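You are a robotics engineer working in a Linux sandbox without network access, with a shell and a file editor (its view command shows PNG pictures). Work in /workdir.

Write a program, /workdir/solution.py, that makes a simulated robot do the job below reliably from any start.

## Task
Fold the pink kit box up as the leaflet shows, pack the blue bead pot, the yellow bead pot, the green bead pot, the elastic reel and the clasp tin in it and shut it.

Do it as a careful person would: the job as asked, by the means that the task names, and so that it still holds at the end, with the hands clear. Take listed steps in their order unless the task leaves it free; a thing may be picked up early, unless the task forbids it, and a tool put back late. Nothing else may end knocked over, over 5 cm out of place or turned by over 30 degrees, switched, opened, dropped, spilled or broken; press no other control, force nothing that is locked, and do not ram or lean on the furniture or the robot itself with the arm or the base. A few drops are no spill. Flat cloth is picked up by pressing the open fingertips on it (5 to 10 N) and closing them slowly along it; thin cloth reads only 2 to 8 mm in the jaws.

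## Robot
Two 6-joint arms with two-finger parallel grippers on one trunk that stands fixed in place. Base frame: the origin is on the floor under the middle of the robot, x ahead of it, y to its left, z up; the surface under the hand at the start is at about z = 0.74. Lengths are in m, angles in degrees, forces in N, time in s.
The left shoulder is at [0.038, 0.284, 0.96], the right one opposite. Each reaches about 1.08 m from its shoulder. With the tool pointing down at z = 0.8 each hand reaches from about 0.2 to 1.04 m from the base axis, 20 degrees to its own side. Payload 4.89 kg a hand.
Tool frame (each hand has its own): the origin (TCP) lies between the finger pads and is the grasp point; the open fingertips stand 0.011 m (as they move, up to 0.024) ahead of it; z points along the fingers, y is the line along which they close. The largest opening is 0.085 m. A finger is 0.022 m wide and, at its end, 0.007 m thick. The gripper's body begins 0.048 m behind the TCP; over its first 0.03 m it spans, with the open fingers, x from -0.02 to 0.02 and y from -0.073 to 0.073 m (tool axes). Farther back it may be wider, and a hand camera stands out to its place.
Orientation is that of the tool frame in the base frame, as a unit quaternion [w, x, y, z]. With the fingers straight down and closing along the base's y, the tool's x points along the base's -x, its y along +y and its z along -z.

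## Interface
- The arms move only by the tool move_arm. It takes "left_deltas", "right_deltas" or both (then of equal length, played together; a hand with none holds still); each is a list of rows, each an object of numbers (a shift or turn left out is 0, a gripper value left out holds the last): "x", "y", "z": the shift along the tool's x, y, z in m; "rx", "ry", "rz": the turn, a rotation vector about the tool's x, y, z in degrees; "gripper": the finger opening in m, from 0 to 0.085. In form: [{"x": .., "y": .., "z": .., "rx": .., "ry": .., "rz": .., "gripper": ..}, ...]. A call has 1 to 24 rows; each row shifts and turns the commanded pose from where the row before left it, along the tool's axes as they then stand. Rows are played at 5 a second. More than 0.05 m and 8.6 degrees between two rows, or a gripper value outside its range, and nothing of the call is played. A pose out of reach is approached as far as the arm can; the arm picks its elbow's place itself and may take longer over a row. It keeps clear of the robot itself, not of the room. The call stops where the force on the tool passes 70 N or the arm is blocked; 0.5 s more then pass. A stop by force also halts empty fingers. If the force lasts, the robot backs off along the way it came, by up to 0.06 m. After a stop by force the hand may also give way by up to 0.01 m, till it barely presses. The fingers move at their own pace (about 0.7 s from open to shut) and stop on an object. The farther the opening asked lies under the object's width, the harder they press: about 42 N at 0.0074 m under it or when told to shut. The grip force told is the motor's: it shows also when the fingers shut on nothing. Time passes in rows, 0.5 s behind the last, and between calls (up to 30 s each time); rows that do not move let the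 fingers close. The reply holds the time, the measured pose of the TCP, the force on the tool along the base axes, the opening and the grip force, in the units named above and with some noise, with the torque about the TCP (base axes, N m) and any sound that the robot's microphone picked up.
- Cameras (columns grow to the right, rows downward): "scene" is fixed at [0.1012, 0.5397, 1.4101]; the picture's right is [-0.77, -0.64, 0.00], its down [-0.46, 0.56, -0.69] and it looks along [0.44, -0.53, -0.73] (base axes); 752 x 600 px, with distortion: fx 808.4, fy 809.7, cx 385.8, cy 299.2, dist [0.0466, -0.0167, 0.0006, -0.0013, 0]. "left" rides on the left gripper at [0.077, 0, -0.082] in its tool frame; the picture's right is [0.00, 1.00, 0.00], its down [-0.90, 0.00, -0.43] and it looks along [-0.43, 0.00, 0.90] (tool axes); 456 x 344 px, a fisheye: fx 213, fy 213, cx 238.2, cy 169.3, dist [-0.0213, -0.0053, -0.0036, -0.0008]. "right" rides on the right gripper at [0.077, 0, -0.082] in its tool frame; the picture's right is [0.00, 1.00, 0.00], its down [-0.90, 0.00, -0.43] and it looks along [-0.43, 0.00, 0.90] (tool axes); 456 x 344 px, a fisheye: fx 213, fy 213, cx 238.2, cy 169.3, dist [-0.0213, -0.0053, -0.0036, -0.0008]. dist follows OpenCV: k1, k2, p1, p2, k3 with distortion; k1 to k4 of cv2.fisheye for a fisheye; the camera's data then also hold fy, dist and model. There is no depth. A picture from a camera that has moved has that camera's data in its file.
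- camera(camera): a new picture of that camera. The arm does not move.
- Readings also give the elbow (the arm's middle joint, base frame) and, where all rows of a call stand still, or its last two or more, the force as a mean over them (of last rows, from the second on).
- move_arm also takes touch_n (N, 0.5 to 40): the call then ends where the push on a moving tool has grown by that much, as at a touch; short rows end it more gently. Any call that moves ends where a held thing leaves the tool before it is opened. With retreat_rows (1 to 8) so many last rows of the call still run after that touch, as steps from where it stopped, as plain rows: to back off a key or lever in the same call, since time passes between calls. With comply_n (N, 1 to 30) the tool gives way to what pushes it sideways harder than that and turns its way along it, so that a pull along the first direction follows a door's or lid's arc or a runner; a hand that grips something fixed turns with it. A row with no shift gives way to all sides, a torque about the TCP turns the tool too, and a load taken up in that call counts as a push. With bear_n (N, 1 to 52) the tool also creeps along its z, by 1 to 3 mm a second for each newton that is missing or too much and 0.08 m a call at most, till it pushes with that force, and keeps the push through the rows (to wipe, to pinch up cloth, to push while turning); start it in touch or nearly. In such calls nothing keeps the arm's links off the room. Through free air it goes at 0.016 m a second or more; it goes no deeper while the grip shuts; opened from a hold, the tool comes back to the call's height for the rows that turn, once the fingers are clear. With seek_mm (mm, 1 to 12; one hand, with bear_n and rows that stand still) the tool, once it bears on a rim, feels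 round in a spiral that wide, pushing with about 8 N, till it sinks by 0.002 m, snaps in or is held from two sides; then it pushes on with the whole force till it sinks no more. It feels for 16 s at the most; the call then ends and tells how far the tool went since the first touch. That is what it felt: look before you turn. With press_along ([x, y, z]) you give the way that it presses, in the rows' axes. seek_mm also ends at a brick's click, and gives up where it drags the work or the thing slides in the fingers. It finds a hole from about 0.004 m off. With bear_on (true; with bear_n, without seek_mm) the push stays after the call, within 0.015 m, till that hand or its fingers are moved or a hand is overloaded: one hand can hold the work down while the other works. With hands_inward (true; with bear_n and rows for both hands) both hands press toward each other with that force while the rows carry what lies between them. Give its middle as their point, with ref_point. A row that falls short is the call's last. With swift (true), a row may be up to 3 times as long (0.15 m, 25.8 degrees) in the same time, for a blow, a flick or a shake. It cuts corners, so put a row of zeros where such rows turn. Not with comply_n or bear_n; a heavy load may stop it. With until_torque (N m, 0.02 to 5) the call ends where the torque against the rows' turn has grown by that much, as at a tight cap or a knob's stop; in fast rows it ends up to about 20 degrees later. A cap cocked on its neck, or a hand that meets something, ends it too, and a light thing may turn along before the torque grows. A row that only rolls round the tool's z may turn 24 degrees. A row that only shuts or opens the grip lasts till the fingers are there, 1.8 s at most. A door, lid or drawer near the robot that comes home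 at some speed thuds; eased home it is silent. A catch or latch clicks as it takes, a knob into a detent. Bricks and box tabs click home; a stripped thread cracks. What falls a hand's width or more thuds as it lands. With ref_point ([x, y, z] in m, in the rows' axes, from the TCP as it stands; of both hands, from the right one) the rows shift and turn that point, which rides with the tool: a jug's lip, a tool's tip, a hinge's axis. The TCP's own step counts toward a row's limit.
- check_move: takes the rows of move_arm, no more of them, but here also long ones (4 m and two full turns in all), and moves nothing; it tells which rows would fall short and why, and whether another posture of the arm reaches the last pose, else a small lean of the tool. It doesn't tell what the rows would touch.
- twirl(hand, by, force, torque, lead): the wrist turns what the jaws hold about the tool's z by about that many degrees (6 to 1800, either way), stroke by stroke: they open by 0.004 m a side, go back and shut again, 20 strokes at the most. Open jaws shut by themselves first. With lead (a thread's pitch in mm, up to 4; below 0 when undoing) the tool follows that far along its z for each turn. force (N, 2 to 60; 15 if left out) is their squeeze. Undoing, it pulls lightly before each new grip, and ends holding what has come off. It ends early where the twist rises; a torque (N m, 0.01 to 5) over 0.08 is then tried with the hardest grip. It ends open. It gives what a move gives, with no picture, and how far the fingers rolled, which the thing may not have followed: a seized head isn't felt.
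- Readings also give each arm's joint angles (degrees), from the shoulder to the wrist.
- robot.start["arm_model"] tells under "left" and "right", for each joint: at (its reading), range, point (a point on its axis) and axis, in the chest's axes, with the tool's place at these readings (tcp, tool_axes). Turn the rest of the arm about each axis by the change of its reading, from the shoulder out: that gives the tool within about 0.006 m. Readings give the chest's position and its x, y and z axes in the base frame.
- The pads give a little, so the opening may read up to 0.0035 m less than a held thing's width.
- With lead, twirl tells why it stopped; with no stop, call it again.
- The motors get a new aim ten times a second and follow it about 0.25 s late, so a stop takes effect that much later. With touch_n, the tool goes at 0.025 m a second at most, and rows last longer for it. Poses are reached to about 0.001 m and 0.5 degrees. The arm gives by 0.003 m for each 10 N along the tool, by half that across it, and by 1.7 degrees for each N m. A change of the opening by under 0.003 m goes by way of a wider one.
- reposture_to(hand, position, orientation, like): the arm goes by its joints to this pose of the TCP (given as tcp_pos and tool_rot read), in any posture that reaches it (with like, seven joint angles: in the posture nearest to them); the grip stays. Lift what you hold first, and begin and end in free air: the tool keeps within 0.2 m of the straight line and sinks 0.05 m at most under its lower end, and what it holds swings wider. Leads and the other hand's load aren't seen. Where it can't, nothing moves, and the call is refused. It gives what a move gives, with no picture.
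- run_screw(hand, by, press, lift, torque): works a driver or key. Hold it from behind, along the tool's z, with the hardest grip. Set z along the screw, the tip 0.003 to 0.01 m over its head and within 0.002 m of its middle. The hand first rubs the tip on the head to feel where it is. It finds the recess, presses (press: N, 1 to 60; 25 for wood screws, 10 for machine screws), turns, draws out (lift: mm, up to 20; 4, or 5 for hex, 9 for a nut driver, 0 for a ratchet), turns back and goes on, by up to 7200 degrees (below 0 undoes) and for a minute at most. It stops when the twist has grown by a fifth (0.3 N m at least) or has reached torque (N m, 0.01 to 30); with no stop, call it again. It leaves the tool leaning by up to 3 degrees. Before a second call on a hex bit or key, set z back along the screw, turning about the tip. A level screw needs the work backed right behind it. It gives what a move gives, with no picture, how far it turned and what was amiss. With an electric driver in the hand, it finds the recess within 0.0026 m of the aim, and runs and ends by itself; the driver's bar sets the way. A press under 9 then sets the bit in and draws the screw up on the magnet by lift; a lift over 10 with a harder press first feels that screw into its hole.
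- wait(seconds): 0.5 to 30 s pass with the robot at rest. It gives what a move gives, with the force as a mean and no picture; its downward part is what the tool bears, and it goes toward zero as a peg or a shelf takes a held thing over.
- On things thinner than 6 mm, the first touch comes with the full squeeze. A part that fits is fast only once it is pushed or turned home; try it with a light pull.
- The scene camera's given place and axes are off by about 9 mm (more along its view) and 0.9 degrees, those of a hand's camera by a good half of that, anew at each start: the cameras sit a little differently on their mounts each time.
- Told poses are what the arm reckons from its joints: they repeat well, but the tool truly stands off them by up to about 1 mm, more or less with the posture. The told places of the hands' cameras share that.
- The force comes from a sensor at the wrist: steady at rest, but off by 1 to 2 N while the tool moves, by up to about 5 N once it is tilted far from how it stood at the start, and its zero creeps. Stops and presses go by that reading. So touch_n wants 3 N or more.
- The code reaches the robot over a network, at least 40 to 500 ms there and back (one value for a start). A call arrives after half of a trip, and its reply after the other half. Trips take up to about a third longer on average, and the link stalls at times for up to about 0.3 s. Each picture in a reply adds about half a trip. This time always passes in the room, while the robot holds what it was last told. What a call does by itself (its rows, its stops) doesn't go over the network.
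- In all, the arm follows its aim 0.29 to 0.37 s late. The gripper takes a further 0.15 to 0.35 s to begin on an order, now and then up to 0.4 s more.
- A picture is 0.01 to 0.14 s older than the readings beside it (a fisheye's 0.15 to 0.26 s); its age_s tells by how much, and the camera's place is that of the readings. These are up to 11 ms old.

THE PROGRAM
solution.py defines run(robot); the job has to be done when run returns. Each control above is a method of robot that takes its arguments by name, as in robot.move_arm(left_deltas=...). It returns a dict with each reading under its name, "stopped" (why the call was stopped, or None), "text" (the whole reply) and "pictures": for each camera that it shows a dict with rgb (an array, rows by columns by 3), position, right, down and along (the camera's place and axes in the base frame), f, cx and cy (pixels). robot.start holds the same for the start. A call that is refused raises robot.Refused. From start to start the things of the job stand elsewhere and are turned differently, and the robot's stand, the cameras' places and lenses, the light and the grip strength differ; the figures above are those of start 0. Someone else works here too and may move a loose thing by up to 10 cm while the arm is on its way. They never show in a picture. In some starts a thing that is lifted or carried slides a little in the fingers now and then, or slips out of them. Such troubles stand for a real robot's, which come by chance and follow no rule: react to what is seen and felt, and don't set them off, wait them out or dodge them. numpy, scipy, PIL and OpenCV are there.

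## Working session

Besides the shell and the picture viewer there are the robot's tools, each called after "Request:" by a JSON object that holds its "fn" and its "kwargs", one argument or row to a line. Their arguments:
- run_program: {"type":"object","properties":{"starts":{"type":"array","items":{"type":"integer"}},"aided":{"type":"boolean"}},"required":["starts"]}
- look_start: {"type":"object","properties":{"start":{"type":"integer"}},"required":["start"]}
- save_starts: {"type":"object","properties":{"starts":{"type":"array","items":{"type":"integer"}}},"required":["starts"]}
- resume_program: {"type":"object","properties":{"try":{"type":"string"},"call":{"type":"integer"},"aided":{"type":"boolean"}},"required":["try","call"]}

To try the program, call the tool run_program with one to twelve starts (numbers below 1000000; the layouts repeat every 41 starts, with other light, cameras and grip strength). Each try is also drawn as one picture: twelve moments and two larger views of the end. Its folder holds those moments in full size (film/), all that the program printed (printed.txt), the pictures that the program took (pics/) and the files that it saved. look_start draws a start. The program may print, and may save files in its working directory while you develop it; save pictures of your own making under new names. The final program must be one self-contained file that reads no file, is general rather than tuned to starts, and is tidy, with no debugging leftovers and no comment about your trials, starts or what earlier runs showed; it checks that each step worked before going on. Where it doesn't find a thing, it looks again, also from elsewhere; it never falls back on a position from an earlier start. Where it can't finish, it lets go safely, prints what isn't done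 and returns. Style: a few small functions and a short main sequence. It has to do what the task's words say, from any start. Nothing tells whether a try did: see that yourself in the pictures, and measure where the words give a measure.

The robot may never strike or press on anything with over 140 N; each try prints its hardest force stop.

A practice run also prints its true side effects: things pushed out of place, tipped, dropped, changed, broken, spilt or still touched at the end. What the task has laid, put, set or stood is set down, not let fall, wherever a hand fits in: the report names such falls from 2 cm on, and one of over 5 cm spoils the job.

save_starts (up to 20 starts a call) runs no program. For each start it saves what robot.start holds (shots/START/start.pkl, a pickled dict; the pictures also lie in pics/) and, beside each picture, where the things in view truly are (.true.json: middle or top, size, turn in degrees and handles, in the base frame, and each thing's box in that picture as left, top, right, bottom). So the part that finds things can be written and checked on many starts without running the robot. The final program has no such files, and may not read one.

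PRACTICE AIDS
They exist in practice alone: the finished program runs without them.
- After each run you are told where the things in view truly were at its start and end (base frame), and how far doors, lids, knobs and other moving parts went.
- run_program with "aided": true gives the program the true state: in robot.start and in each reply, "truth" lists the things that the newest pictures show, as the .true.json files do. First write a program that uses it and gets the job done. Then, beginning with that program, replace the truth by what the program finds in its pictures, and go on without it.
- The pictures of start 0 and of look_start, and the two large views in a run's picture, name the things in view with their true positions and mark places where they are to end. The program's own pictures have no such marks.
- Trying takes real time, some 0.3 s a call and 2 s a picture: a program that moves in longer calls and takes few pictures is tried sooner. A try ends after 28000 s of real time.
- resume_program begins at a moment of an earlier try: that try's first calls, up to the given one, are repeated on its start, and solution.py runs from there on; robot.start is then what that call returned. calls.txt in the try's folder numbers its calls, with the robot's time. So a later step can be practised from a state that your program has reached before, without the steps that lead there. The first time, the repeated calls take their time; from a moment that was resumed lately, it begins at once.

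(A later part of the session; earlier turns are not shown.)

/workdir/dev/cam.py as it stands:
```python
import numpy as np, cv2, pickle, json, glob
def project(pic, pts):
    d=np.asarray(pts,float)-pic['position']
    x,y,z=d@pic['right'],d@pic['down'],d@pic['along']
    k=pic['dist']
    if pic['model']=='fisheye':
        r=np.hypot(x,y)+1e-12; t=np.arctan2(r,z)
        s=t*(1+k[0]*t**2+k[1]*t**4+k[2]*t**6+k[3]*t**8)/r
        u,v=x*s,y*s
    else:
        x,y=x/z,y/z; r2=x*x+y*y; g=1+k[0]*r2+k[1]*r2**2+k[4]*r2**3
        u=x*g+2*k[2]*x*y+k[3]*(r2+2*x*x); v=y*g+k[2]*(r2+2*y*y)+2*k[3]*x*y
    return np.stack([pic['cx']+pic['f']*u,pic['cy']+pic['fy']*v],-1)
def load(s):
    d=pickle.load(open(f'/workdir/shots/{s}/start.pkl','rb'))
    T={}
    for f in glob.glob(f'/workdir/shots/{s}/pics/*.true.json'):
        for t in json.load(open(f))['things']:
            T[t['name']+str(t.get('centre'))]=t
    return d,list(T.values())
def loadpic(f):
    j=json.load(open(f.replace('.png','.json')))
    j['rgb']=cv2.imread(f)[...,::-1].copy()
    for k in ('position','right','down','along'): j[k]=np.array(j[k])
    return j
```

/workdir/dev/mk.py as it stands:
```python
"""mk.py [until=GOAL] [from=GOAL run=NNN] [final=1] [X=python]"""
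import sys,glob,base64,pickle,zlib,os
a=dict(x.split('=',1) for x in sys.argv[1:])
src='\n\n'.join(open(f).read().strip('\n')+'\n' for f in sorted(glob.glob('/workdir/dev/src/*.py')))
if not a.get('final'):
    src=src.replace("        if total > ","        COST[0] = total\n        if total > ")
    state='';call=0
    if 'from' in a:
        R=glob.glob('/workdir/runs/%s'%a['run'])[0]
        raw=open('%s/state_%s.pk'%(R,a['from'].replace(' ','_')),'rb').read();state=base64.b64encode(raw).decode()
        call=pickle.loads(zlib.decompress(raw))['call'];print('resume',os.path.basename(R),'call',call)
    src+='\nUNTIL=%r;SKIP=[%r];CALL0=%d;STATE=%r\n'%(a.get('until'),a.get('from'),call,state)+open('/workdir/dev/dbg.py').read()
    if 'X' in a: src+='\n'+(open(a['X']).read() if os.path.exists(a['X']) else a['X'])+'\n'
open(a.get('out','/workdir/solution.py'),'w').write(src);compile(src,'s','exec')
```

```bash
cd /workdir && cat dev/src/a_geo.py dev/src/b_see.py
```

```text
"""Fold the pink kit box, pack the five things in it and shut it.

Poses are 4 x 4 matrices.  The box frame lies on the table under the middle of
the box's floor, with y toward the lid and z up.  One hand holds the card down
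while the other folds; which hand does what is planned anew for each fold.
"""
from itertools import product

import cv2
import numpy as np
from scipy import ndimage
from scipy.optimize import least_squares
from scipy.spatial import cKDTree
from scipy.spatial.distance import cdist
from scipy.spatial.transform import Rotation

X, Y, Z = np.eye(3)
TABLE = 0.74        # height of the table top
CARD = 0.0026       # thickness of the card
TIP = 0.0235        # how far the shut fingertips stand ahead of the TCP
HOVER = 0.1         # height at which the fingertips pass over the walls
HANDS = {'left': 1, 'right': -1}
SIDES = {'right': 1, 'left': -1}
ENDS = {'back': 1, 'front': -1}

# For each thing: its width between the jaws and its width across them.
THINGS = {
    'blue bead pot': (0.037, 0.037),
    'yellow bead pot': (0.037, 0.037),
    'green bead pot': (0.037, 0.037),
    'elastic reel': (0.044, 0.044),
    'clasp tin': (0.051, 0.035),
}
THING_HEIGHT = 0.017


class Trouble(Exception):
    """A step did not go as it should."""


# ---------------------------------------------------------------- geometry

def sin(degrees):
    return np.sin(np.radians(degrees))


def cos(degrees):
    return np.cos(np.radians(degrees))


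def norm(vectors):
    return np.linalg.norm(vectors, axis=-1)


def unit(vectors):
    return vectors / (norm(vectors)[..., None] + 1e-12)


def shift(x=0.0, y=0.0, z=0.0):
    pose = np.eye(4)
    pose[:3, 3] = x, y, z
    return pose


def turn(axis, degrees, about=(0, 0, 0)):
    pose = np.eye(4)
    pose[:3, :3] = cv2.Rodrigues(np.radians(degrees) * np.asarray(axis, float))[0]
    pose[:3, 3] = about - pose[:3, :3] @ about
    return pose


def carry(pose, points):
    return np.asarray(points) @ pose[:3, :3].T + pose[:3, 3]


def grid(xs, ys):
    return np.array([(x, y, 0.0) for x, y in product(xs, ys)])


def tool(point, yaw=0, lean=(0, 0), at=(0, 0, TIP)):
    """A tool that points down with its own point `at` on `point`.

    Its x axis points to `yaw`; its wrist leans toward x and y by `lean`.
    """
    return (shift(*point) @ turn((-lean[1], lean[0], 0), 1) @ turn(Z, yaw)
            @ turn(X, 180) @ shift(*-np.asarray(at)))


# ---------------------------------------------------------------- the box

class Panel:
    """A flat piece of the blank; its crease's frame has x pointing across it."""

    def __init__(self, parent, hinge, heading, corners):
        self.parent = parent
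        self.crease = shift(*hinge) @ turn(Z, heading)
        corners = np.array([(x, y, CARD / 2) for x, y in corners])
        if cv2.contourArea(np.float32(corners[:, :2]), oriented=True) < 0:
            corners = corners[::-1]
        sides = [np.linspace(a, b, int(norm(b - a) / 0.008) + 1, endpoint=False)
                 for a, b in zip(corners, np.roll(corners, -1, axis=0))]
        self.outline = np.vstack(sides)
        self.reach = carry(np.linalg.inv(self.crease), corners)[:, 0].max()

    def folded(self, angle):
        return turn(-self.crease[:3, 1], angle, self.crease[:3, 3] + Z * CARD / 2)


def cut_blank():
    def whole(*half):
        return list(half) + [(-x, y) for x, y in half[::-1]]

    panels = {
        'floor': Panel(None, (0, 0), 0, whole((.0765, -.0815), (.0765, .0818))),
        'front wall': Panel('floor', (0, -.0815), -90, whole((.078, -.1315), (.078, -.0815))),
        'wall top': Panel('front wall', (0, -.1315), -90, whole((.074, -.1384), (.074, -.1315))),
        'inner wall': Panel('wall top', (0, -.1384), -90, whole(
            (.023, -.1865), (.028, -.1895), (.057, -.1895), (.061, -.1865), (.071, -.1865),
            (.074, -.1384))),
        'back wall': Panel('floor', (0, .0818), 90, whole((.076, .0818), (.076, .1319))),
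        'lid': Panel('back wall', (0, .1319), 90, whole((.072, .1319), (.072, .2846))),
        'flap': Panel('lid', (0, .2846), 90, whole((.0665, .2846), (.055, .326))),
    }
    side = np.array([(.0765, -.078), (.1267, -.078), (.1267, .078), (.0765, .078)])
    ear = np.array([(.0803, .078), (.1245, .078), (.1245, .117), (.114, .1365), (.0803, .1365)])
    wing = np.array([(.072, .139), (.08, .14), (.087, .144), (.097, .154), (.1055, .167),
                     (.1135, .183), (.1135, .261), (.072, .279)])
    for name, sx in SIDES.items():
        panels[f'{name} side'] = Panel('floor', (sx * .0765, 0), 90 - 90 * sx, side * (sx, 1))
        panels[f'{name} wing'] = Panel('lid', (sx * .072, .222), 90 - 90 * sx, wing * (sx, 1))
        for end, sy in ENDS.items():
            panels[f'{name} {end} ear'] = Panel(f'{name} side', (sx * .1, sy * .078), 90 * sy,
                                                ear * (sx, sy))
    return panels


PANELS = cut_blank()


class Box:
    """Where the box is and how far each of its creases is bent."""

    def __init__(self, pose, angles=()):
        self.pose = pose
        self.angles = {**dict.fromkeys(PANELS, 0.0), **dict(angles)}

    def bent(self, angles):
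        return Box(self.pose, {**self.angles, **angles})

    def frames(self):
        frames = {}
        for name, panel in PANELS.items():
            frames[name] = frames.get(panel.parent, self.pose) @ panel.folded(self.angles[name])
        return frames

    def outlines(self):
        return {name: carry(frame, PANELS[name].outline) for name, frame in self.frames().items()}

    def raised(self, without=()):
        """Points on all card that stands up from the table."""
        points = np.vstack([line.mean(0) + share * (line - line.mean(0))
                            for name, line in self.outlines().items() if name not in without
                            for share in (1, 0.65, 0.3)])
        return points[points[:, 2] > TABLE + 0.012]


# ---------------------------------------------------------------- seeing

def sample(image, pixels):
    """The image's values at rows of (column, row) places, 0 outside it."""
    return cv2.remap(np.float32(image), np.float32(pixels), None, cv2.INTER_LINEAR)


def disc(size):
    return cv2.getStructuringElement(cv2.MORPH_ELLIPSE, (size, size))


class Picture:
    """A hand camera's picture; `mount` corrects the camera's told place."""

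    def __init__(self, data, mount):
        self.data, self.mount = data, mount
        self.told = np.eye(4)
        self.told[:3] = np.transpose([data[key] for key in ('right', 'down', 'along', 'position')])
        rgb = cv2.GaussianBlur(np.float32(data['rgb']), (0, 0), 0.7) + 4
        self.red = rgb[..., 0]
        self.lit = rgb.max(axis=2) > 45
        self.hidden = np.zeros(self.red.shape, np.uint8)
        tint = cv2.GaussianBlur(np.log(rgb[..., ::2] / rgb[..., 1:2]), (0, 0), 0.7)
        bluish = self.lit & (tint[..., 0] < -0.12) & (tint[..., 1] > 0.03)
        # How much redder and bluer than the table each pixel is.
        self.tint = tint - (np.median(tint[bluish], axis=0) if bluish.any() else (-0.22, 0.14))
        redder, bluer = self.tint[..., 0], self.tint[..., 1]
        self.pink = self.lit & (redder + bluer > 0.15) & (redder > bluer.clip(0.14)) & (bluer > -0.17)
        self.table = self.lit & (abs(redder + bluer) < 0.11) & (abs(bluer - redder - 0.06) < 0.2)

    def frame(self):
        return self.told @ shift(*self.mount[:3]) @ turn(self.mount[3:], 1)

    def pixels(self, points):
        local = carry(np.linalg.inv(self.frame()), points)
        off_axis = norm(local[..., :2]) + 1e-9
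        angle = np.minimum(np.arctan2(off_axis, local[..., 2]), 1.5)
        bent = angle * np.polyval([*self.data['dist'][3::-1], 1], angle ** 2)
        focal, centre = (self.data['f'], self.data['fy']), (self.data['cx'], self.data['cy'])
        return centre + local[..., :2] * (bent / off_axis)[..., None] * focal

    def blot_out(self, centres, radii):
        """Takes what these balls hide for neither card nor table."""
        for pixel, radius, away in zip(self.pixels(centres), radii, norm(centres - self.told[:3, 3])):
            if away > 0.05:
                cv2.circle(self.hidden, np.int32(pixel), int(1.4 * self.data['f'] * radius / away), 1, -1)
        self.pink[self.hidden > 0] = self.table[self.hidden > 0] = False


class Chart:
    """A square grid over the table, to draw pictures on as seen from above."""

    def __init__(self, centre, half, pitch):
        self.corner, self.pitch = np.asarray(centre[:2]) - half, pitch
        self.size = int(2 * half / pitch)

    def cells(self, points):
        return (np.asarray(points)[..., :2] - self.corner) / self.pitch

    def places(self, cells, height=0.0):
        flat = self.corner + np.asarray(cells) * self.pitch
        return np.concatenate([flat, np.full_like(flat[..., :1], TABLE + height)], axis=-1)

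    def points(self, height=0.0):
        return self.places(np.indices((self.size, self.size)).T, height)

    def footprint(self, box):
        mask = np.zeros((self.size, self.size), np.uint8)
        for line in box.outlines().values():
            cv2.fillPoly(mask, [np.int32(self.cells(line) * 16)], 1, shift=4)
        return mask


def search_box(angles, yaws, pictures):
    """The rough pose at which a box, so folded, best covers what is pink."""
    chart, stencil = Chart((0.55, 0), 0.8, 0.006), Chart((0, 0), 0.372, 0.006)
    votes = sum(sample(p.pink - 1.0 * p.table, p.pixels(chart.points())) for p in pictures)
    votes = np.clip(votes, -1, 1)
    finds = []
    for yaw in yaws:
        inside = np.float32(stencil.footprint(Box(turn(Z, yaw), angles)))
        around = cv2.dilate(inside, disc(9)) - inside
        _, score, _, corner = cv2.minMaxLoc(cv2.matchTemplate(votes, inside - around, cv2.TM_CCORR))
        finds.append((score / inside.sum(), yaw, corner))
    score, yaw, corner = max(finds)
    if score < 0.35:
        return None
    return Box(shift(*chart.places(corner + stencil.cells((0, 0)))) @ turn(Z, yaw), angles)


def faces_seen(box, picture):
    """For each panel: the outline of its face toward the camera, and that in pixels."""
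    eye, faces = picture.frame()[:3, 3], {}
    for name, frame in box.frames().items():
        facing = np.sign(carry(np.linalg.inv(frame), eye)[2] - CARD / 2)
        line = (PANELS[name].outline + facing * Z * CARD / 2)[::1 if facing > 0 else -1]
        faces[name] = line, picture.pixels(carry(frame, line))
    return faces


def silhouette(faces, picture):
    mask = np.zeros(picture.red.shape, np.uint8)
    for _, pixels in faces.values():
        cv2.fillPoly(mask, [np.int32(pixels * 16)], 1, shift=4)
    return mask


def match_edges(box, picture, reach):
    """Pairs outline points with the card's edges that lie within `reach` pixels.

    Gives (panel, points on the blank, pixels of the edges, their normals).
    """
    faces = faces_seen(box, picture)
    inside = silhouette(faces, picture)
    steps = np.arange(-reach, reach + 0.1, 0.25)
    for name, (line, pixels) in faces.items():
        run = np.roll(pixels, -1, axis=0) - pixels
        line, pixels = (line + np.roll(line, -1, axis=0)) / 2, pixels + run / 2
        normals = unit(run[:, ::-1] * (-1, 1))

        def across(image, offsets):
            return sample(image, pixels[:, None] + normals[:, None] * offsets[:, None])

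        usable = across(inside, np.arange(2.5, 11, 2)).max(axis=1) < 0.5
        beyond = picture.table
        if name.endswith('ear') and box.angles[name] > 45 and box.angles['wall top'] < 45:
            usable, beyond = abs(line[:, 0]) > 0.115, picture.table | picture.pink
        drop = across(picture.red, steps - 1) - across(picture.red, steps + 1)
        drop *= (across(picture.pink, steps - 2.5) > 0.5) & (across(beyond, steps + 8) > 0.5)
        best = drop.argmax(axis=1)
        found = usable & (drop.max(axis=1) > 12) & (best > 0) & (best < len(steps) - 1)
        if found.any():
            yield name, line[found], (pixels + normals * steps[best, None])[found], normals[found]


def fit_box(box, pictures, loose=(), mounts=()):
    """Fits the box's pose, its `loose` creases and any mounts given to the pictures."""
    bent = [name for name, angle in box.angles.items() if angle or name in loose]
    doubt = np.array([0.004, 0.004, 1.5] + [8 if name in loose else 1 for name in bent]
                     + [.003, .003, .005, .4, .4, .4] * len(mounts))

    def guess(values, names=bent):
        x, y, yaw, *rest = values * doubt
        for mount, correction in zip(mounts, np.reshape(rest[len(bent):], (-1, 6))):
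            mount[:] = correction
        changed = {name: box.angles[name] + change for name, change in zip(bent, rest) if name in names}
        return Box(box.pose @ shift(x, y) @ turn(Z, yaw), {**box.angles, **changed})

    def misses(values):
        frames = guess(values).frames()
        return np.concatenate([[]] + [((picture.pixels(carry(frames[name], line)) - pixels) * normals).sum(axis=1)
                                      for picture, name, line, pixels, normals in matches])

    values = np.zeros(len(doubt))
    for reach in (16, 10, 5, 3):
        matches = [(picture, *match) for picture in pictures
                   for match in match_edges(guess(values), picture, reach)]
        for spread in (reach, reach / 4):
            weights = 1 / np.hypot(1, misses(values) / spread)
            values = least_squares(lambda v: np.r_[v, weights * misses(v)], values, method='lm', ftol=0.01).x
    return guess(values, loose)


def covered(box, pictures, rim=0):
    """How many pixels show card, and how many table, where the box should be."""
    insides = [cv2.erode(silhouette(faces_seen(box, p), p), disc(2 * rim + 1)) > 0 for p in pictures]
    return np.sum([(p.pink[inside].sum(), p.table[inside].sum()) for p, inside in zip(pictures, insides)], axis=0)


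def track_box(box, pictures, loose=(), mounts=()):
    """Fits the box, trying other places and angles of its loose creases too; None if it is not there."""
    def edges_met(rival):
        return sum(len(line) for picture in pictures for _, line, *_ in match_edges(rival, picture, 2))

    def best_of(rivals):
        gains = [covered(rival, pictures) @ (1, -1) + 700 * (rival is box) for rival in [box] + rivals]
        return fit_box(rivals[np.argmax(gains) - 1], pictures, loose) if np.argmax(gains) else box

    box = fit_box(box, pictures, loose, mounts)
    for name in loose:
        box = best_of([box.bent({name: angle}) for angle in range(-20, 151, 10)])
    moved = best_of([Box(box.pose @ shift(*step), box.angles) for step in grid(*[np.arange(-2, 3) * 0.014] * 2)])
    box = max(box, moved, key=edges_met)
    card, table = covered(box, pictures, rim=3)
    return box if table <= 0.04 * card else None


def rectangle(mask):
    return cv2.minAreaRect(cv2.findNonZero(np.uint8(mask)))


def hull(mask):
    points = cv2.findNonZero(np.uint8(mask))
    filled = np.zeros(mask.shape, np.uint8)
    return filled if points is None else cv2.fillConvexPoly(filled, cv2.convexHull(points), 1)


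def largest_part(mask):
    parts, _ = ndimage.label(cv2.morphologyEx(np.uint8(mask), cv2.MORPH_OPEN, disc(5)))
    return parts == np.bincount(parts.ravel(), minlength=2)[1:].argmax() + 1


def name_thing(tint, top_sides, contrast):
    """Tells the pots by their colour, the reel and the tin by their white tops."""
    redder, bluer = tint
    short, long = sorted(top_sides)
    if long > 0.058:
        return None
    if bluer > 0.08 and bluer > redder:
        return 'blue bead pot'
    if redder < 0.08:
        return 'green bead pot' if redder + bluer < -0.2 else None
    if bluer < -0.3:
        return 'yellow bead pot' if redder < 0.45 else None
    if contrast < 1.15:
        return None
    if 0.038 < short and long < min(0.05, 1.17 * short):
        return 'elastic reel'
    return 'clasp tin' if 0.027 < short < 0.04 and long > max(0.042, 1.25 * short) else None


def spot_things(picture, box, packed=()):
    """The things in the picture but those `packed`: for each, its pose and how poor the view of it is."""
    eye = picture.frame()[:3, 3]
    chart = Chart(eye, 1.2 * (eye[2] - TABLE), 0.0016)
    points = chart.points(THING_HEIGHT)
    pixels = picture.pixels(points)
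    red, tint = sample(picture.red, pixels), sample(picture.tint, pixels)
    usual = cv2.medianBlur(np.uint8(red.clip(0, 255)), 61)
    card = picture.pink & cv2.dilate(silhouette(faces_seen(box, picture), picture), disc(7))
    ground = (sample(picture.table, pixels) > 0.5) & (red < 1.17 * usual) | (sample(card, pixels) > 0.5)
    ground |= hull(largest_part(ground)) == 0       # what lies beyond the table's edge
    for pose in packed:
        ground |= norm(points - carry(box.pose @ pose, Z * THING_HEIGHT)) < 0.023
    odd = cv2.morphologyEx(np.uint8(~ground), cv2.MORPH_CLOSE, disc(3))
    cores, count = ndimage.label(cv2.erode(odd, disc(15)))
    hidden, things = sample(picture.hidden, pixels), {}
    for index in range(1, count + 1):
        blob = cv2.dilate(np.uint8(cores == index), disc(15)) > 0
        if not 0.0008 < blob.sum() * chart.pitch ** 2 < 0.0036 or hidden[blob].mean() > 0.05:
            continue
        around = (cv2.dilate(np.uint8(blob), disc(9)) > 0) & ~blob
        dim, bright = np.percentile(red[blob], (40, 80))
        centre, sides, yaw = rectangle(blob & (red >= 0.9 * dim))
        name = name_thing(tint[blob].mean(axis=0), np.multiply(sides, chart.pitch),
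                          bright / (np.median(red[around]) + 1))
        if not name or ground[around].mean() < 0.6:
            continue
        place = chart.places(centre)
        if name.endswith('pot'):    # top and side together have their middle halfway up
            place = chart.places(rectangle(blob)[0])
            place[:2] += (place - eye)[:2] * THING_HEIGHT / 2 / (eye[2] - TABLE)
        poorness = norm(place - eye) + norm((place - eye)[:2])
        if poorness < things.get(name, (None, np.inf))[1]:
            things[name] = shift(*place) @ turn(Z, yaw + 90 * (sides[0] > sides[1])), poorness
    return things


class Ground:
    """Where the table ends and what else stands on it."""

    def __init__(self, box, pictures):
        self.chart = chart = Chart(box.pose[:3, 3], 0.6, 0.005)
        views = [picture.pixels(chart.points()) for picture in pictures]
        table = sum(sample(p.table, view) for p, view in zip(pictures, views)) > 0.9
        table = cv2.morphologyEx(np.uint8(table), cv2.MORPH_OPEN, disc(3)) > 0
        card = cv2.dilate(chart.footprint(box), disc(3)) > 0
        parts, _ = ndimage.label(table | card)
        free = parts == np.bincount(parts[card]).argmax()
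        top = hull(free & table)
        depth = ndimage.distance_transform_edt
        self.inland = (depth(top) - depth(1 - top)) * chart.pitch
        taken = cv2.morphologyEx(np.uint8((top > 0) & ~free), cv2.MORPH_OPEN, disc(13))
        self.room = (depth(1 - taken) - depth(taken)) * chart.pitch
        # The basket with the orange cloth is low; anything else may lean up high.
        cloth = sum(sample(p.lit & (p.tint[..., 0] - p.tint[..., 1] > 0.9), view)
                    for p, view in zip(pictures, views)) > 0.9
        parts, count = ndimage.label(taken)
        low = np.nan_to_num(ndimage.mean(cloth, parts, range(count + 1))) > 0.3
        heights = np.minimum(0.03 + 1.7 * -self.room, np.where(low[parts], 0.07, 0.28))
        self.clutter = (chart.points() + Z * heights[..., None])[::2, ::2][taken[::2, ::2] > 0]

    def read(self, layer, points):
        return sample(layer, self.chart.cells(points))
```

View /tmp/m.png

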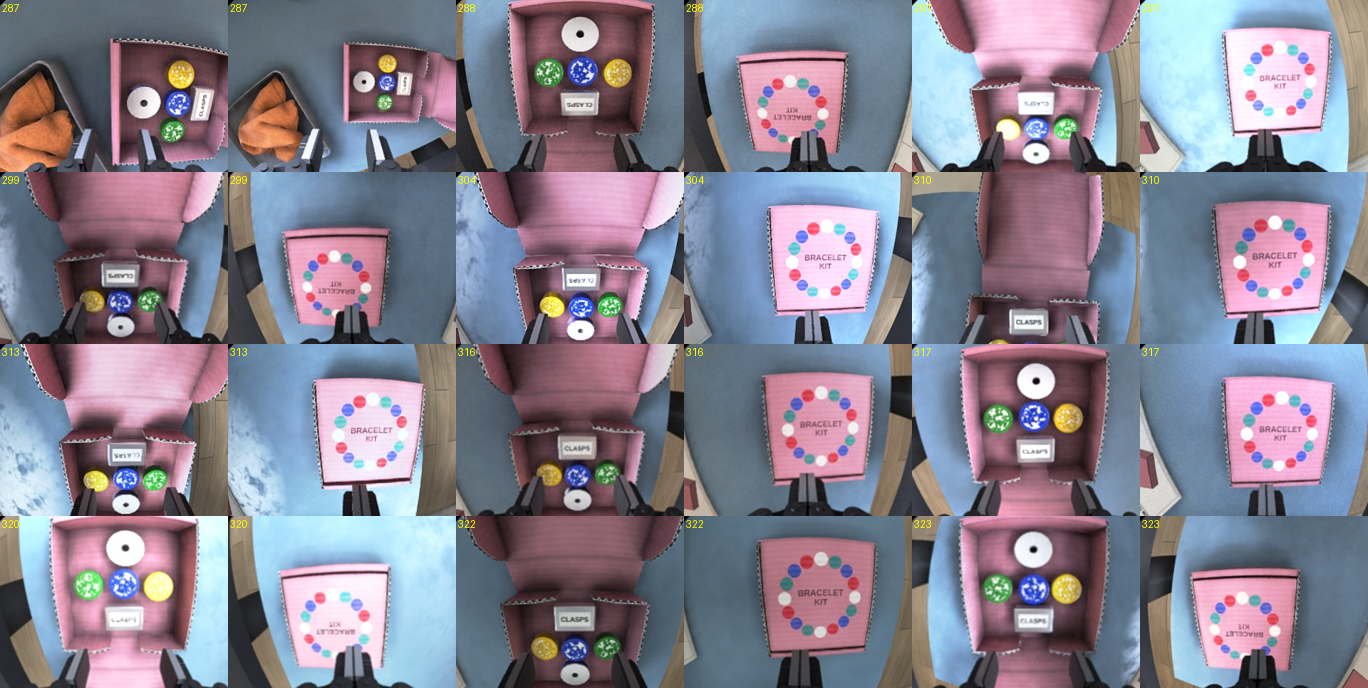

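```bash
cd /workdir && cat dev/dbg.py; cat dev/mock.py; cat dev/rp.py | head -80
```

```text
# ======== dev add-on
import builtins, pickle, time, traceback, base64, zlib
np.set_printoptions(precision=1, suppress=True, linewidth=250)
def log(*a):
    with open('log.txt', 'a') as f: builtins.print(*a, file=f)
def print(*a):
    builtins.print(*a); log('PRINT', *a)
def short(n): return ''.join(w[0] for w in n.split()) if ' ' in n else n
class Spy:
    def __init__(s, r):
        s.r, s.start, s.Refused, s.n, s.t, s.truth, s.items = r, r.start, r.Refused, CALL0, 0, {}, []
        s.note(r.start); s.last = r.start
    def note(s, rep):
        s.t = rep.get('time_s', s.t)
        for t in rep.get('truth', []):
            s.truth[t['name'].replace('pink kit box ', '').replace('lid wing', 'wing').replace('lid flap', 'flap')] = dict(t, n=s.n)
            if t['name'] in ('bead pot', 'elastic reel', 'clasp tin'): s.items.append((s.n, t))
    def __getattr__(s, name):
        def call(**k):
            rep = getattr(s.r, name)(**k); s.n += 1; s.note(rep)
            if name != 'camera':
                s.last = rep
                who = [f.name for f in traceback.extract_stack()[-7:-1] if f.name not in ('move', 'follow', 'attempt', 'run', 'dev_attempt')]
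                with open('moves.txt', 'a') as f:
                    builtins.print(s.n, s.t, '>'.join(who[-3:]), *['%s%d F%s g%.4f' % (h[0], len(k.get(h + '_deltas', [])), np.array(rep[h + '_wrist_force']), rep[h + '_finger_gap']) for h in HANDS], file=f)
                extra = [l for l in rep['text'].split('\n') if l and not l.startswith(('time_s', 'left_', 'right_', 'chest', 'left joints', 'right joints', 'taken', 'stops so far'))]
                if extra: log('  [%d]' % s.n, who[-2:], ' | '.join(extra)[:250])
            return rep
        return call
def compare(cell, tag, seen=()):
    spy = cell.arms.robot; out = '  %d %s' % (spy.n, tag)
    fresh = {k: t for k, t in spy.truth.items() if t['n'] >= spy.n - 1}
    b = fresh.get('pink kit box')
    if b:
        D = np.linalg.inv(shift(*b['centre'][:2], TABLE) @ turn(Z, b['yaw'])) @ cell.box.pose
        out += ' err%s' % np.array([D[0, 3] * 1e3, D[1, 3] * 1e3, np.degrees(np.arctan2(D[1, 0], D[0, 0]))])
    if hasattr(cell, 'was'):
        D = np.linalg.inv(cell.was) @ cell.box.pose
        v = np.array([D[0, 3] * 1e3, D[1, 3] * 1e3, np.degrees(np.arctan2(D[1, 0], D[0, 0]))])
        if abs(v).max() > 1.5: out += ' moved%s' % v
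    cell.was = cell.box.pose
    old = cell.__dict__.setdefault('old', {})
    for n, a in cell.box.angles.items():
        t = fresh.get(n, {}).get('now'); o = old.setdefault(n, [0, 0])
        if abs(a - o[0]) > 3 or (t is not None and abs(t - o[1]) > 2):
            out += ' %s=%.0f/%s' % (short(n), a, '?' if t is None else '%.0f' % t); old[n] = [a, o[1] if t is None else t]
    for n in seen:
        its = [t for k, t in spy.items if k >= spy.n - 10 and t['name'] in n]
        out += ' %s' % n[:3] + (':%.0f' % (1e3 * min(norm(t['centre'][:2] - seen[n][:2, 3]) for t in its)) if its else '')
    log(out)
LOOKS = []
def dev_look(self, *hands, _look=Cell.look, **k):
    spy, seen, tag = self.arms.robot, (), 'lookFAIL'
    rec = dict(call=spy.n + 1, hands=hands, box=(self.box.pose, self.box.angles), loose=k.get('loose', ()), gaps=[self.arms.opening(h) for h in hands], things=dict(self.things), packed=dict(self.packed))
    try:
        seen = _look(self, *hands, **k); tag = 'look'; return seen
    finally:
        compare(self, tag)
        LOOKS.append(dict(rec, truth={k: t for k, t in spy.truth.items() if t['n'] >= rec['call']}, items=[t for n, t in spy.items if n >= rec['call']]))
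        pickle.dump(LOOKS, open('looks.pk', 'wb'))
Cell.look = dev_look
def dev_choose(self, *a, _c=Cell.choose):
    t0 = time.process_time(); hand, way, stand = _c(self, *a)
    S = np.linalg.inv(self.box.pose) @ stand
    log('  %d choose %s spin %.0f at %s | other tip %s lean %s yaw %.0f | cost %.1f (%.1fs)' % (self.arms.robot.n, hand, np.degrees(np.arctan2(way[1][1, 0], way[1][0, 0])), way[0][:2, 3] * 100, carry(S, Z * TIP) * 100, np.degrees(np.arcsin(-S[:2, 2])).round(), np.degrees(np.arctan2(S[1, 0], S[0, 0])), COST[0], time.process_time() - t0))
    return hand, way, stand
Cell.choose = dev_choose
COST = [0]
def dev_note(self, pictures, _n=Cell.note_things):
    seen = _n(self, pictures)
    if traceback.extract_stack()[-2].name in ('pick', 'find_things'): compare(self, 'note', seen)
    return seen
Cell.note_things = dev_note
def dev_settle(self, hands, _s=Arms.settle):
    m = self.miss(hands); aim = dict(self.aim); _s(self, hands)
    if m > .003: log('  %d settle %.1f ->' % (self.robot.n, m * 1e3), *[(self.aim[h] - aim[h])[:3, 3] * 1e3 for h in hands])
Arms.settle = dev_settle
def dev_attempt(cell, goal, room, step, arguments, _a=attempt):
    spy = cell.arms.robot
    if SKIP[0]:
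        if goal != SKIP[0]: return True
        SKIP[0] = None
        st = pickle.loads(zlib.decompress(base64.b64decode(STATE)))
        cell.arms.aim, cell.arms.gap, cell.holder, cell.things = st['aim'], st['gap'], st['holder'], st['things']
        cell.packed = st.get('packed', {}); cell.arms.clicks = st.get('clicks', 0)
        for h in HANDS: cell.mounts[h][:] = st['mounts'][h]
        cell.box = Box(*st['box']); cell.ground = Ground.__new__(Ground); cell.ground.__dict__.update(st['ground'])
        cell.ground.chart = Chart.__new__(Chart); cell.ground.chart.__dict__.update(st['chart'])
    if cell.ground:
        st = dict(aim=cell.arms.aim, gap=cell.arms.gap, holder=cell.holder, things=cell.things, packed=cell.packed, clicks=cell.arms.clicks, mounts=cell.mounts, box=(cell.box.pose, cell.box.angles), call=spy.n,
                  ground={k: np.float32(v) for k, v in cell.ground.__dict__.items() if k != 'chart'}, chart=cell.ground.chart.__dict__)
        open('state_%s.pk' % goal.replace(' ', '_'), 'wb').write(zlib.compress(pickle.dumps(st)))
    if goal == UNTIL: raise StopIteration
    log('== %s  call %d t %.0f real %.0f' % (goal, spy.n, spy.t, time.time() - T0))
    ok = _a(cell, goal, room, step, arguments)
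    if goal == 'blank found' and ok: compare(cell, 'survey', cell.things); log('  mounts', *[m * [1e3, 1e3, 1e3, 1, 1, 1] for m in cell.mounts.values()])
    return ok
attempt = dev_attempt
def park(cell, _p=park):
    _p(cell); spy = cell.arms.robot
    if not spy.truth or not cell.box: return
    spy.camera(camera='scene'); T = spy.truth
    log('FINAL', *['%s%.0f' % (short(n), T[n]['now']) for n in PANELS if n in T])
    for l in LOOKS[::-1]:
        b = l['truth'].get('pink kit box')
        if not b: continue
        F = np.linalg.inv(shift(*b['centre'][:2], TABLE) @ turn(Z, b['yaw']))
        its = sorted({t['name'][0] + '%.0f,%.0f,%.0f' % tuple(carry(F, t['centre']) * 1e3) for t in l['items']})
        if len(its) >= 5: log('FINAL', l['call'], *its); break
def run(robot, _run=run):
    global T0; T0 = time.time()
    try: _run(Spy(robot))
    except StopIteration: pass
    except Exception: log(traceback.format_exc()[-1500:])
    log('end real %.0f' % (time.time() - T0), time.strftime('%T', time.gmtime(T0)))
import sys,glob,time;sys.path.insert(0,'/workdir/dev')
from lay import layout
src=''.join(open(f).read() for f in sorted(glob.glob('/workdir/dev/src/*.py')))
exec(src.replace("        if total > ","        COST.append(total)\n        if not V and total > "))
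np.set_printoptions(precision=2,suppress=True,linewidth=200)
COST=[];V='-v' in sys.argv
def ground_of(box,T):
    sh=[t for t in T if t['name']=='orange t-shirt'];lf=[t for t in T if t['name']=='leaflet']
    g=Ground.__new__(Ground);g.chart=ch=Chart(box.pose[:3,3],.6,.005);P=ch.points()
    top=np.ones(P.shape[:2],np.uint8);top[0]=0;bas=np.zeros_like(top);lea=bas.copy()
    if sh:
        d=np.subtract(sh[0]['neck'],sh[0]['own_corners'][3]);a=np.degrees(np.arctan2(d[1],d[0])-np.arctan2(.188,-.066))
        F=shift(*sh[0]['neck'][:2])@turn(Z,a)@shift(-.007,-.099);L=carry(np.linalg.inv(F),P)
        top=np.uint8((L[...,0]>-.238)&(L[...,1]>-.744)&(L[...,0]<.5));bas=np.uint8((abs(L[...,0])<.115)&(abs(L[...,1])<.145))
    if lf:
        L=carry(np.linalg.inv(shift(*lf[0]['centre'])@turn(Z,lf[0]['yaw'])),P);lea=np.uint8((abs(L[...,0])<.21)&(L[...,1]>-.097)&(L[...,1]<.15))
    depth=ndimage.distance_transform_edt;taken=bas|lea;taken[0,0]=1
    g.inland=(depth(top)-depth(1-top))*.005;g.room=(depth(1-taken)-depth(taken))*.005
    h=np.minimum(.03-1.7*g.room,np.where(bas,.07,.28));g.clutter=(P+Z*h[...,None])[::2,::2][taken[::2,::2]>0]
    return g,'T'*bool(sh)+'L'*bool(lf)
class Robot:
    Refused=KeyError
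    def __init__(s,d): s.start=d;s.t=0
    def move_arm(s,**k):
        for h in HANDS:
            for r in k.get(h+'_deltas',[]): assert norm([r['x'],r['y'],r['z']])<=.05 and norm([r['rx'],r['ry'],r['rz']])<=8.6
        s.t+=.8+.2*len(k.get('left_deltas') or k['right_deltas']);return dict(s.start,stopped=None,text='')
    def wait(s,seconds): s.t+=seconds;return s.start
W={}
def mv(self,paths,*a,_m=Arms.move,**k):
    n=len(next(iter(paths.values())))
    B={h:arm_balls(h,np.array(paths.get(h,[self.aim[h]]*n)),dict(k.get('gaps',())).get(h,self.gap[h])) for h in HANDS}
    (l,r,_),(q,_,_)=B.values()
    W['hh']=min(W.get('hh',9),(norm(l[:,:,None]-q[:,None])-r-r[:,None]).min())
    for h in paths:
        W['ob']=min(W.get('ob',9),(TREE.query(B[h][0],distance_upper_bound=.1)[0]-r).min());W['roll']=max(W.get('roll',0),abs(roll_of(h,np.array(paths[h]))).max());W['sp']=min(W.get('sp',9),B[h][2].min()+.006)
    return _m(self,paths,*a,**k)
Arms.move=mv
Arms.pose=lambda self,h,_p=Arms.pose:self.aim[h] if hasattr(self,'aim') else _p(self,h)
import inspect
def push(self,poses,**k): self.move(poses+poses[-1:]*3,**k);return 30 if inspect.currentframe().f_back.f_code.co_name=='hold' else 5
Job.push=push
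Arms.load=lambda s,h:30
Arms.clicks=property(lambda s:2,lambda s,v:0)
def grip(self,gap,_g=Job.grip):
    _g(self,gap);f=inspect.currentframe().f_back;w=f.f_code.co_name
    if w=='pick': self.cell.real.pop(f.f_locals['name'])
    return {'roll_front':.0096,'crease_back_wall':.003}.get(w,gap+.011)
Job.grip=grip
def look(self,*h,**k): self.things.update(self.real);return dict(self.real)
Cell.look=look;Cell.note_things=look
class P0: pink=np.zeros((9,9));pixels=staticmethod(lambda p:p[:,:2])
Cell.picture=lambda s,h:P0
Arms.opening=lambda s,h:.06
def choose(self,*a,_c=Cell.choose):
    hand,way,stand=_c(self,*a);S=np.linalg.inv(self.box.pose)@stand
    if V: print('    %s spin %.0f | other tip %s lean %s yaw %.0f | %.1f'%(hand,np.degrees(np.arctan2(way[1][1,0],way[1][0,0])),carry(S,Z*TIP)*100,np.degrees(np.arcsin(-S[:2,2])).round(),np.degrees(np.arctan2(S[1,0],S[0,0])),COST[-1]))
    if V and COST[-1]>30:
        P=np.array(Job(self,None,*way).path(a[0]));c,r,sp=arm_balls(hand,P,a[3]);c2,r2,sp2=arm_balls(other(hand),stand,0)
        O=self.obstacles(a[4]);d,i=O.query(c);d=d-r;k=np.unravel_index(d.argmin(),d.shape);d2,i2=self.obstacles((),a[5]).query(c2);d2=d2-r2
        hh=norm(c[:,:,None]-c2)-r[:,None]-r2;kk=np.unravel_index(hh.argmin(),hh.shape)
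        print('    WHY',goal,hand,'spare',(sp*1e3).round(),'roll',roll_of(hand,P).round(),'ob %.0f key%d ball%d at'%(d.min()*1e3,*k),O.data[i[k]],'| other sp %.0f ob %.0f b%d | hh %.0f'%(sp2*1e3,d2.min()*1e3,d2.argmin(),hh.min()*1e3),*kk)
    return hand,way,stand
Cell.choose=choose
for s in [int(a) for a in sys.argv[1:] if a!='-v'] or range(40):
    d,T,c,yaw=layout(s);r=Robot(d);cell=Cell(r);cell.box=Box(shift(c.real,c.imag,TABLE)@turn(Z,yaw));cell.ground,has=ground_of(cell.box,T)
    TREE=cKDTree(np.vstack([cell.ground.clutter,TRUNK]))
    its=[t for n in('bead pot','elastic reel','clasp tin') for t in T if t['name']==n];its=its[:1]*(5-len(its))+its
    cell.real={n:shift(*t['centre'][:2],TABLE)@turn(Z,t['yaw']+90) for n,t in zip(THINGS,its)};cell.things=dict(cell.real)
    for h,p in zip(HANDS,sorted(carry(cell.box.pose,[(0,-.1,.13),(0,.2,.13)]),key=lambda p:-p[1])): cell.arms.aim[h]=tool(p,180);cell.arms.gap[h]=0
    msg='';t0=time.time()
    for goal,room,f,a in list(steps())[1:]:
        W.clear();COST.clear();p0=cell.box.pose
        if V: print(goal)
        try:
            if room: make_room(cell,*room)
            f(cell,*a)
        except Trouble as e: msg+=' [%s FAIL %.0f]'%(goal,max(COST));continue
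        if p0 is not cell.box.pose: D=np.linalg.inv(p0)@cell.box.pose;msg+=' '+''.join(w[0] for w in goal.split())+'(%.0f,%.0f,%.0f)'%(*D[:2,3]*100,np.degrees(np.arctan2(D[1,0],D[0,0])))
        bad=['c%.0f'%max(COST)]*int(max(COST,default=0)>40) if COST else []
        bad+=['%s%.0f'%(k,W[k]*1e3) for k in('hh','ob','sp') if W.get(k,9)<.006]+['%s%.0f'%(k,W[k]) for k,l in(('roll',163),) if W.get(k,0)>l]
        if bad: msg+=' [%s %s]'%(goal,' '.join(bad))
    print(s,has,'yaw %.0f x %.2f t %.0f cpu %.0f'%(yaw,c.real,r.t,time.time()-t0),msg,flush=True)
"""offline access to a run's pictures"""
import sys,glob,pickle,zlib,time,re;sys.path.insert(0,'/workdir/dev')
from cam import loadpic
exec(''.join(open(f).read() for f in sorted(glob.glob('/workdir/dev/src/*.py'))))
np.set_printoptions(precision=1,suppress=True,linewidth=200)
class Run:
    def __init__(s,n):
        s.R=R=glob.glob('/workdir/runs/%s'%n)[0]
        s.states={f.split('state_')[1][:-3].replace('_',' '):pickle.loads(zlib.decompress(open(f,'rb').read())) for f in glob.glob(R+'/state_*')}
        calls=[int(l.split()[0]) for l in open(R+'/calls.txt') if 'camera' in l]
        files=[f for f in sorted(glob.glob(R+'/pics/*.png')) if '/000_' not in f]
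        s.files=dict(zip(calls[::-1],files[::-1]));s.mounts=next(iter(s.states.values()))['mounts']
    def pic(s,c,gap=0):
        f=s.files[c];p=Picture(loadpic(f),s.mounts['left' if 'left' in f else 'right'].copy())
        M=np.eye(4);M[:3]=np.transpose([(0,1,0),(-.902,0,-.431),(-.431,0,.902),(.077,0,-.082)]);b=hand_balls(gap)[:10]
        p.blot_out(carry(p.told@np.linalg.inv(M),b[:,:3]),b[:,3]);return p
    def looks(s):
        for l in pickle.load(open(s.R+'/looks.pk','rb')):
            l['box']=Box(*l['box']);l['pics']=lambda l=l:[s.pic(l['call']+i,g) for i,g in enumerate(l['gaps'])];yield l
    def box(s,goal): return Box(*s.states[goal]['box'])
def overlay(p,box,txt=''):
    im=p.data['rgb'][...,::-1].copy()
    for _,px in faces_seen(box,p).values(): cv2.polylines(im,[np.int32(px*16)],True,(0,255,0),1,shift=4)
    cv2.putText(im,txt,(2,16),0,.6,(0,255,255),2);return im
def classes(p):
    im=p.data['rgb'][...,::-1]//3;im[p.pink]=(180,120,255);im[p.table]=(200,100,0);return im
def save(ims,cols,scale=1):
    ims=ims+[ims[0]*0]*(-len(ims)%cols);im=cv2.vconcat([cv2.hconcat(ims[i:i+cols]) for i in range(0,len(ims),cols)])
    cv2.imwrite('/workdir/dev/m.png',cv2.resize(im,None,fx=scale,fy=scale,interpolation=cv2.INTER_AREA))
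def diff(a,b): D=np.linalg.inv(a)@b;return np.array([D[0,3]*1e3,D[1,3]*1e3,np.degrees(np.arctan2(D[1,0],D[0,0]))])
```

```bash
cd /workdir && python3 dev/mk.py
```

```text
(no output)
```

Request:
{"fn": "run_program", "kwargs": {
  "starts": [287,291,310],
  "aided": true
}}

```text
start 287: the program ran to its end; ended at 793 s after 324 calls; force stops 0; side effects: none; picture: runs/084_start287/film.png
truly, at the start (base frame, m): pink kit box middle [0.415, 0.101, 0.741], turned 146.0 degrees; bead pot middle [0.607, 0.204, 0.748], turned -14.0 degrees; pink kit box inside top [0.414, 0.1, 0.743], turned 146.0 degrees; bead pot middle [0.581, 0.005, 0.748], turned -115.0 degrees; bead pot middle [0.568, -0.076, 0.748], turned 145.0 degrees; elastic reel middle [0.49, -0.17, 0.748], turned -113.0 degrees; clasp tin middle [0.523, -0.245, 0.748], turned -84.0 degrees; pink kit box inner wall middle [0.507, 0.236, 0.741], turned to 0.0 degrees (shut 90.0, open 0.0); pink kit box wall top middle [0.491, 0.213, 0.741], turned to -0.0 degrees (shut 90.0, open 0.0); pink kit box front wall middle [0.475, 0.19, 0.741], turned to -0.0 degrees (shut 90.0, open 0.0); pink kit box left front ear middle [0.559, 0.133, 0.741], turned to -0.0 degrees (shut 90.0, open 0.0); pink kit box right front ear middle [0.391, 0.247, 0.741], turned to -0.0 degrees (shut 90.0, open 0.0); leaflet middle [0.782, -0.011, 0.873], turned -100.0 degrees; orange t-shirt middle [0.487, 0.424, 0.77], its own corners (two of the hem, then the upper outer ends) [[0.505, 0.416, 0.745], [0.471, 0.475, 0.745], [0.449, 0.511, 0.749], [0.553, 0.351, 0.745]], the middle of its top edge [0.487, 0.539, 0.745], 24% lying open; pink kit box left side middle [0.499, 0.044, 0.741], turned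 to -0.0 degrees (shut 90.0, open 0.0); pink kit box right side middle [0.331, 0.159, 0.741], turned to -0.0 degrees (shut 90.0, open 0.0)
truly, at the end (base frame, m): orange t-shirt middle [0.487, 0.424, 0.77], its own corners (two of the hem, then the upper outer ends) [[0.505, 0.416, 0.745], [0.471, 0.475, 0.745], [0.449, 0.511, 0.749], [0.553, 0.351, 0.745]], the middle of its top edge [0.487, 0.539, 0.745], 24% lying open; grey basket middle [0.48, 0.44, 0.76], turned -90.0 degrees; pink kit box wall top middle [0.508, 0.201, 0.792], turned to 83.3 degrees (shut 90.0, open 0.0); pink kit box front wall middle [0.509, 0.204, 0.767], turned to 89.5 degrees (shut 90.0, open 0.0); pink kit box inner wall middle [0.506, 0.197, 0.768], turned to 95.8 degrees (shut 90.0, open 0.0); pink kit box right side middle [0.406, 0.159, 0.767], turned to 89.7 degrees (shut 90.0, open 0.0); pink kit box right lid wing middle [0.409, 0.154, 0.771], turned to 90.6 degrees (shut 90.0, open 0.0); pink kit box lid middle [0.474, 0.122, 0.791], turned to 93.2 degrees (shut 90.0, open 0.0)
truly, parts that move: pink kit box inner wall turns from 90 (shut) to 0 (open) degrees: 0 at the start, 0 to 99.5 on the way, 95.8 at the end; pink kit box wall top turns from 90 (shut) to 0 (open) degrees: -0 at the start, -0 to 96.9 on the way, 83.3 at the end; pink kit box front wall turns from 90 (shut) to 0 (open) degrees: -0 at the start, -0.1 to 90.5 on the way, 89.5 at the end; pink kit box left front ear turns from 90 (shut) to 0 (open) degrees: -0 at the start, -40.4 to 166.3 on the way, 89.6 at the end; pink kit box right front ear turns from 90 (shut) to 0 (open) degrees: -0 at the start, -34 to 171.2 on the way, 89.6 at the end; pink kit box left side turns from 90 (shut) to 0 (open)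 degrees: -0 at the start, -0 to 149.6 on the way, 89.8 at the end; pink kit box right side turns from 90 (shut) to 0 (open) degrees: -0 at the start, -0 to 148.1 on the way, 89.7 at the end; pink kit box left lid wing turns from 90 (shut) to 0 (open) degrees: 0 at the start, 0 to 151.5 on the way, 90.5 at the end
The box is packed and shut.

start 291: the program ran to its end; ended at 753 s after 323 calls; force stops 0; side effects: none; picture: runs/084_start291/film.png
truly, at the start (base frame, m): pink kit box middle [0.616, 0.07, 0.741], turned 111.0 degrees; bead pot middle [0.941, 0.058, 0.748], turned -154.0 degrees; pink kit box inside top [0.615, 0.069, 0.743], turned 111.0 degrees; bead pot middle [0.794, -0.042, 0.748], turned -111.0 degrees; bead pot middle [0.734, -0.108, 0.748], turned 148.0 degrees; elastic reel middle [0.589, -0.137, 0.748], turned -143.0 degrees; clasp tin middle [0.58, -0.227, 0.748], turned -7.0 degrees; leaflet middle [0.839, -0.254, 0.873], turned -124.0 degrees; pink kit box right front ear middle [0.68, 0.203, 0.741], turned to -0.0 degrees (shut 90.0, open 0.0); pink kit box right side middle [0.58, 0.164, 0.741], turned to -0.0 degrees (shut 90.0, open 0.0); pink kit box front wall middle [0.716, 0.108, 0.741], turned to -0.0 degrees (shut 90.0, open 0.0); pink kit box right back ear middle [0.481, 0.126, 0.741], turned to 0.0 degrees (shut 90.0, open 0.0); pink kit box wall top middle [0.742, 0.118, 0.741], turned to -0.0 degrees (shut 90.0, open 0.0); pink kit box inner wall middle [0.768, 0.128, 0.741], turned to 0.0 degrees (shut 90.0, open 0.0); pink kit box back wall middle [0.517, 0.031, 0.741], turned to -0.0 degrees (shut 90.0, open 0.0); pink kit box left front ear middle [0.753, 0.014, 0.741], turned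 to -0.0 degrees (shut 90.0, open 0.0)
truly, at the end (base frame, m): pink kit box middle [0.642, 0.066, 0.741], turned 117.0 degrees
truly, parts that move: pink kit box right front ear turns from 90 (shut) to 0 (open) degrees: -0 at the start, -27.9 to 168 on the way, 89.6 at the end; pink kit box right side turns from 90 (shut) to 0 (open) degrees: -0 at the start, -0 to 146.6 on the way, 89.7 at the end; pink kit box front wall turns from 90 (shut) to 0 (open) degrees: -0 at the start, -0.1 to 90.5 on the way, 89.5 at the end; pink kit box right back ear turns from 90 (shut) to 0 (open) degrees: 0 at the start, -27.9 to 170.1 on the way, 94 at the end; pink kit box wall top turns from 90 (shut) to 0 (open) degrees: -0 at the start, -0 to 97.5 on the way, 83.1 at the end; pink kit box inner wall turns from 90 (shut) to 0 (open) degrees: 0 at the start, 0 to 99.6 on the way, 96 at the end; pink kit box back wall turns from 90 (shut) to 0 (open) degrees: -0 at the start, -0.1 to 34.4 on the way, 34.4 at the end; pink kit box left front ear turns from 90 (shut) to 0 (open) degrees: -0 at the start, -27.9 to 168.6 on the way, 89.6 at the end
right back ear in: the right side rests at 113 degrees
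The box is packed and shut.

start 310: the program ran to its end; ended at 730 s after 288 calls; force stops 0; side effects: none; picture: runs/084_start310/film.png
truly, at the start (base frame, m): pink kit box middle [0.456, -0.121, 0.741], turned -165.0 degrees; bead pot middle [0.682, 0.007, 0.748], turned 10.0 degrees; pink kit box inside top [0.457, -0.122, 0.743], turned -165.0 degrees; bead pot middle [0.6, 0.145, 0.748], turned -36.0 degrees; bead pot middle [0.625, -0.067, 0.748], turned 169.0 degrees; elastic reel middle [0.669, -0.164, 0.748], turned 153.0 degrees; clasp tin middle [0.665, -0.266, 0.748], turned 59.0 degrees; pink kit box left front ear middle [0.527, 0.009, 0.741], turned to -0.0 degrees (shut 90.0, open 0.0); pink kit box inner wall middle [0.415, 0.037, 0.741], turned to 0.0 degrees (shut 90.0, open 0.0); pink kit box wall top middle [0.422, 0.01, 0.741], turned to -0.0 degrees (shut 90.0, open 0.0); pink kit box left lid wing middle [0.598, -0.302, 0.741], turned to 0.0 degrees (shut 90.0, open 0.0); pink kit box front wall middle [0.429, -0.017, 0.741], turned to -0.0 degrees (shut 90.0, open 0.0); pink kit box left side middle [0.555, -0.095, 0.741], turned to -0.0 degrees (shut 90.0, open 0.0); pink kit box lid flap middle [0.534, -0.416, 0.741], turned to 0.0 degrees (shut 90.0, open 0.0); orange t-shirt middle [0.537, 0.324, 0.77], its own corners (two of the hem, then the upper outer ends) [[0.555, 0.317, 0.745], [0.521, 0.375, 0.745], [0.499, 0.411, 0.749], [0.603, 0.251, 0.745]], the middle of its top edge [0.537, 0.439, 0.745], 24% lying open; pink kit box lid middle [0.509, -0.322, 0.741], turned to 0.0 degrees (shut 90.0, open 0.0)
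truly, at the end (base frame, m): pink kit box middle [0.439, -0.139, 0.741], turned -162.0 degrees; orange t-shirt middle [0.537, 0.324, 0.77], its own corners (two of the hem, then the upper outer ends) [[0.555, 0.317, 0.745], [0.521, 0.375, 0.745], [0.499, 0.411, 0.749], [0.603, 0.251, 0.745]], the middle of its top edge [0.537, 0.439, 0.745], 24% lying open; grey basket middle [0.53, 0.34, 0.76], turned -90.0 degrees; pink kit box right back ear middle [0.417, -0.228, 0.767], turned to 89.4 degrees (shut 90.0, open 0.0); pink kit box back wall middle [0.465, -0.217, 0.767], turned to 87.4 degrees (shut 90.0, open 0.0); pink kit box right lid wing middle [0.371, -0.165, 0.773], turned to 88.3 degrees (shut 90.0, open 0.0); pink kit box lid middle [0.441, -0.145, 0.792], turned to 92.0 degrees (shut 90.0, open 0.0); pink kit box right side middle [0.366, -0.163, 0.767], turned to 89.4 degrees (shut 90.0, open 0.0); pink kit box left lid wing middle [0.508, -0.12, 0.773], turned to 90.6 degrees (shut 90.0, open 0.0); pink kit box left side middle [0.512, -0.114, 0.767], turned to 89.4 degrees (shut 90.0, open 0.0); pink kit box wall top middle [0.414, -0.064, 0.792], turned to 81.5 degrees (shut 90.0, open 0.0)
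truly, parts that move: pink kit box left front ear turns from 90 (shut) to 0 (open) degrees: -0 at the start, -28.2 to 168 on the way, 89.6 at the end; pink kit box inner wall turns from 90 (shut) to 0 (open) degrees: 0 at the start, 0 to 108.2 on the way, 97.6 at the end; pink kit box wall top turns from 90 (shut) to 0 (open) degrees: -0 at the start, -0 to 96.8 on the way, 81.5 at the end; pink kit box left lid wing turns from 90 (shut) to 0 (open) degrees: 0 at the start, 0 to 151.5 on the way, 90.6 at the end; pink kit box front wall turns from 90 (shut) to 0 (open) degrees: -0 at the start, -0.2 to 90.5 on the way, 89.5 at the end; pink kit box left side turns from 90 (shut) to 0 (open) degrees: -0 at the start, -0 to 146.8 on the way, 89.4 at the end; pink kit box lid flap turns from 90 (shut) to 0 (open) degrees: 0 at the start, 0 to 145.9 on the way, 87.6 at the end; pink kit box lid turns from 90 (shut) to 0 (open) degrees: 0 at the start, -1.4 to 92 on the way, 92 at the end
The box is packed and shut.
```

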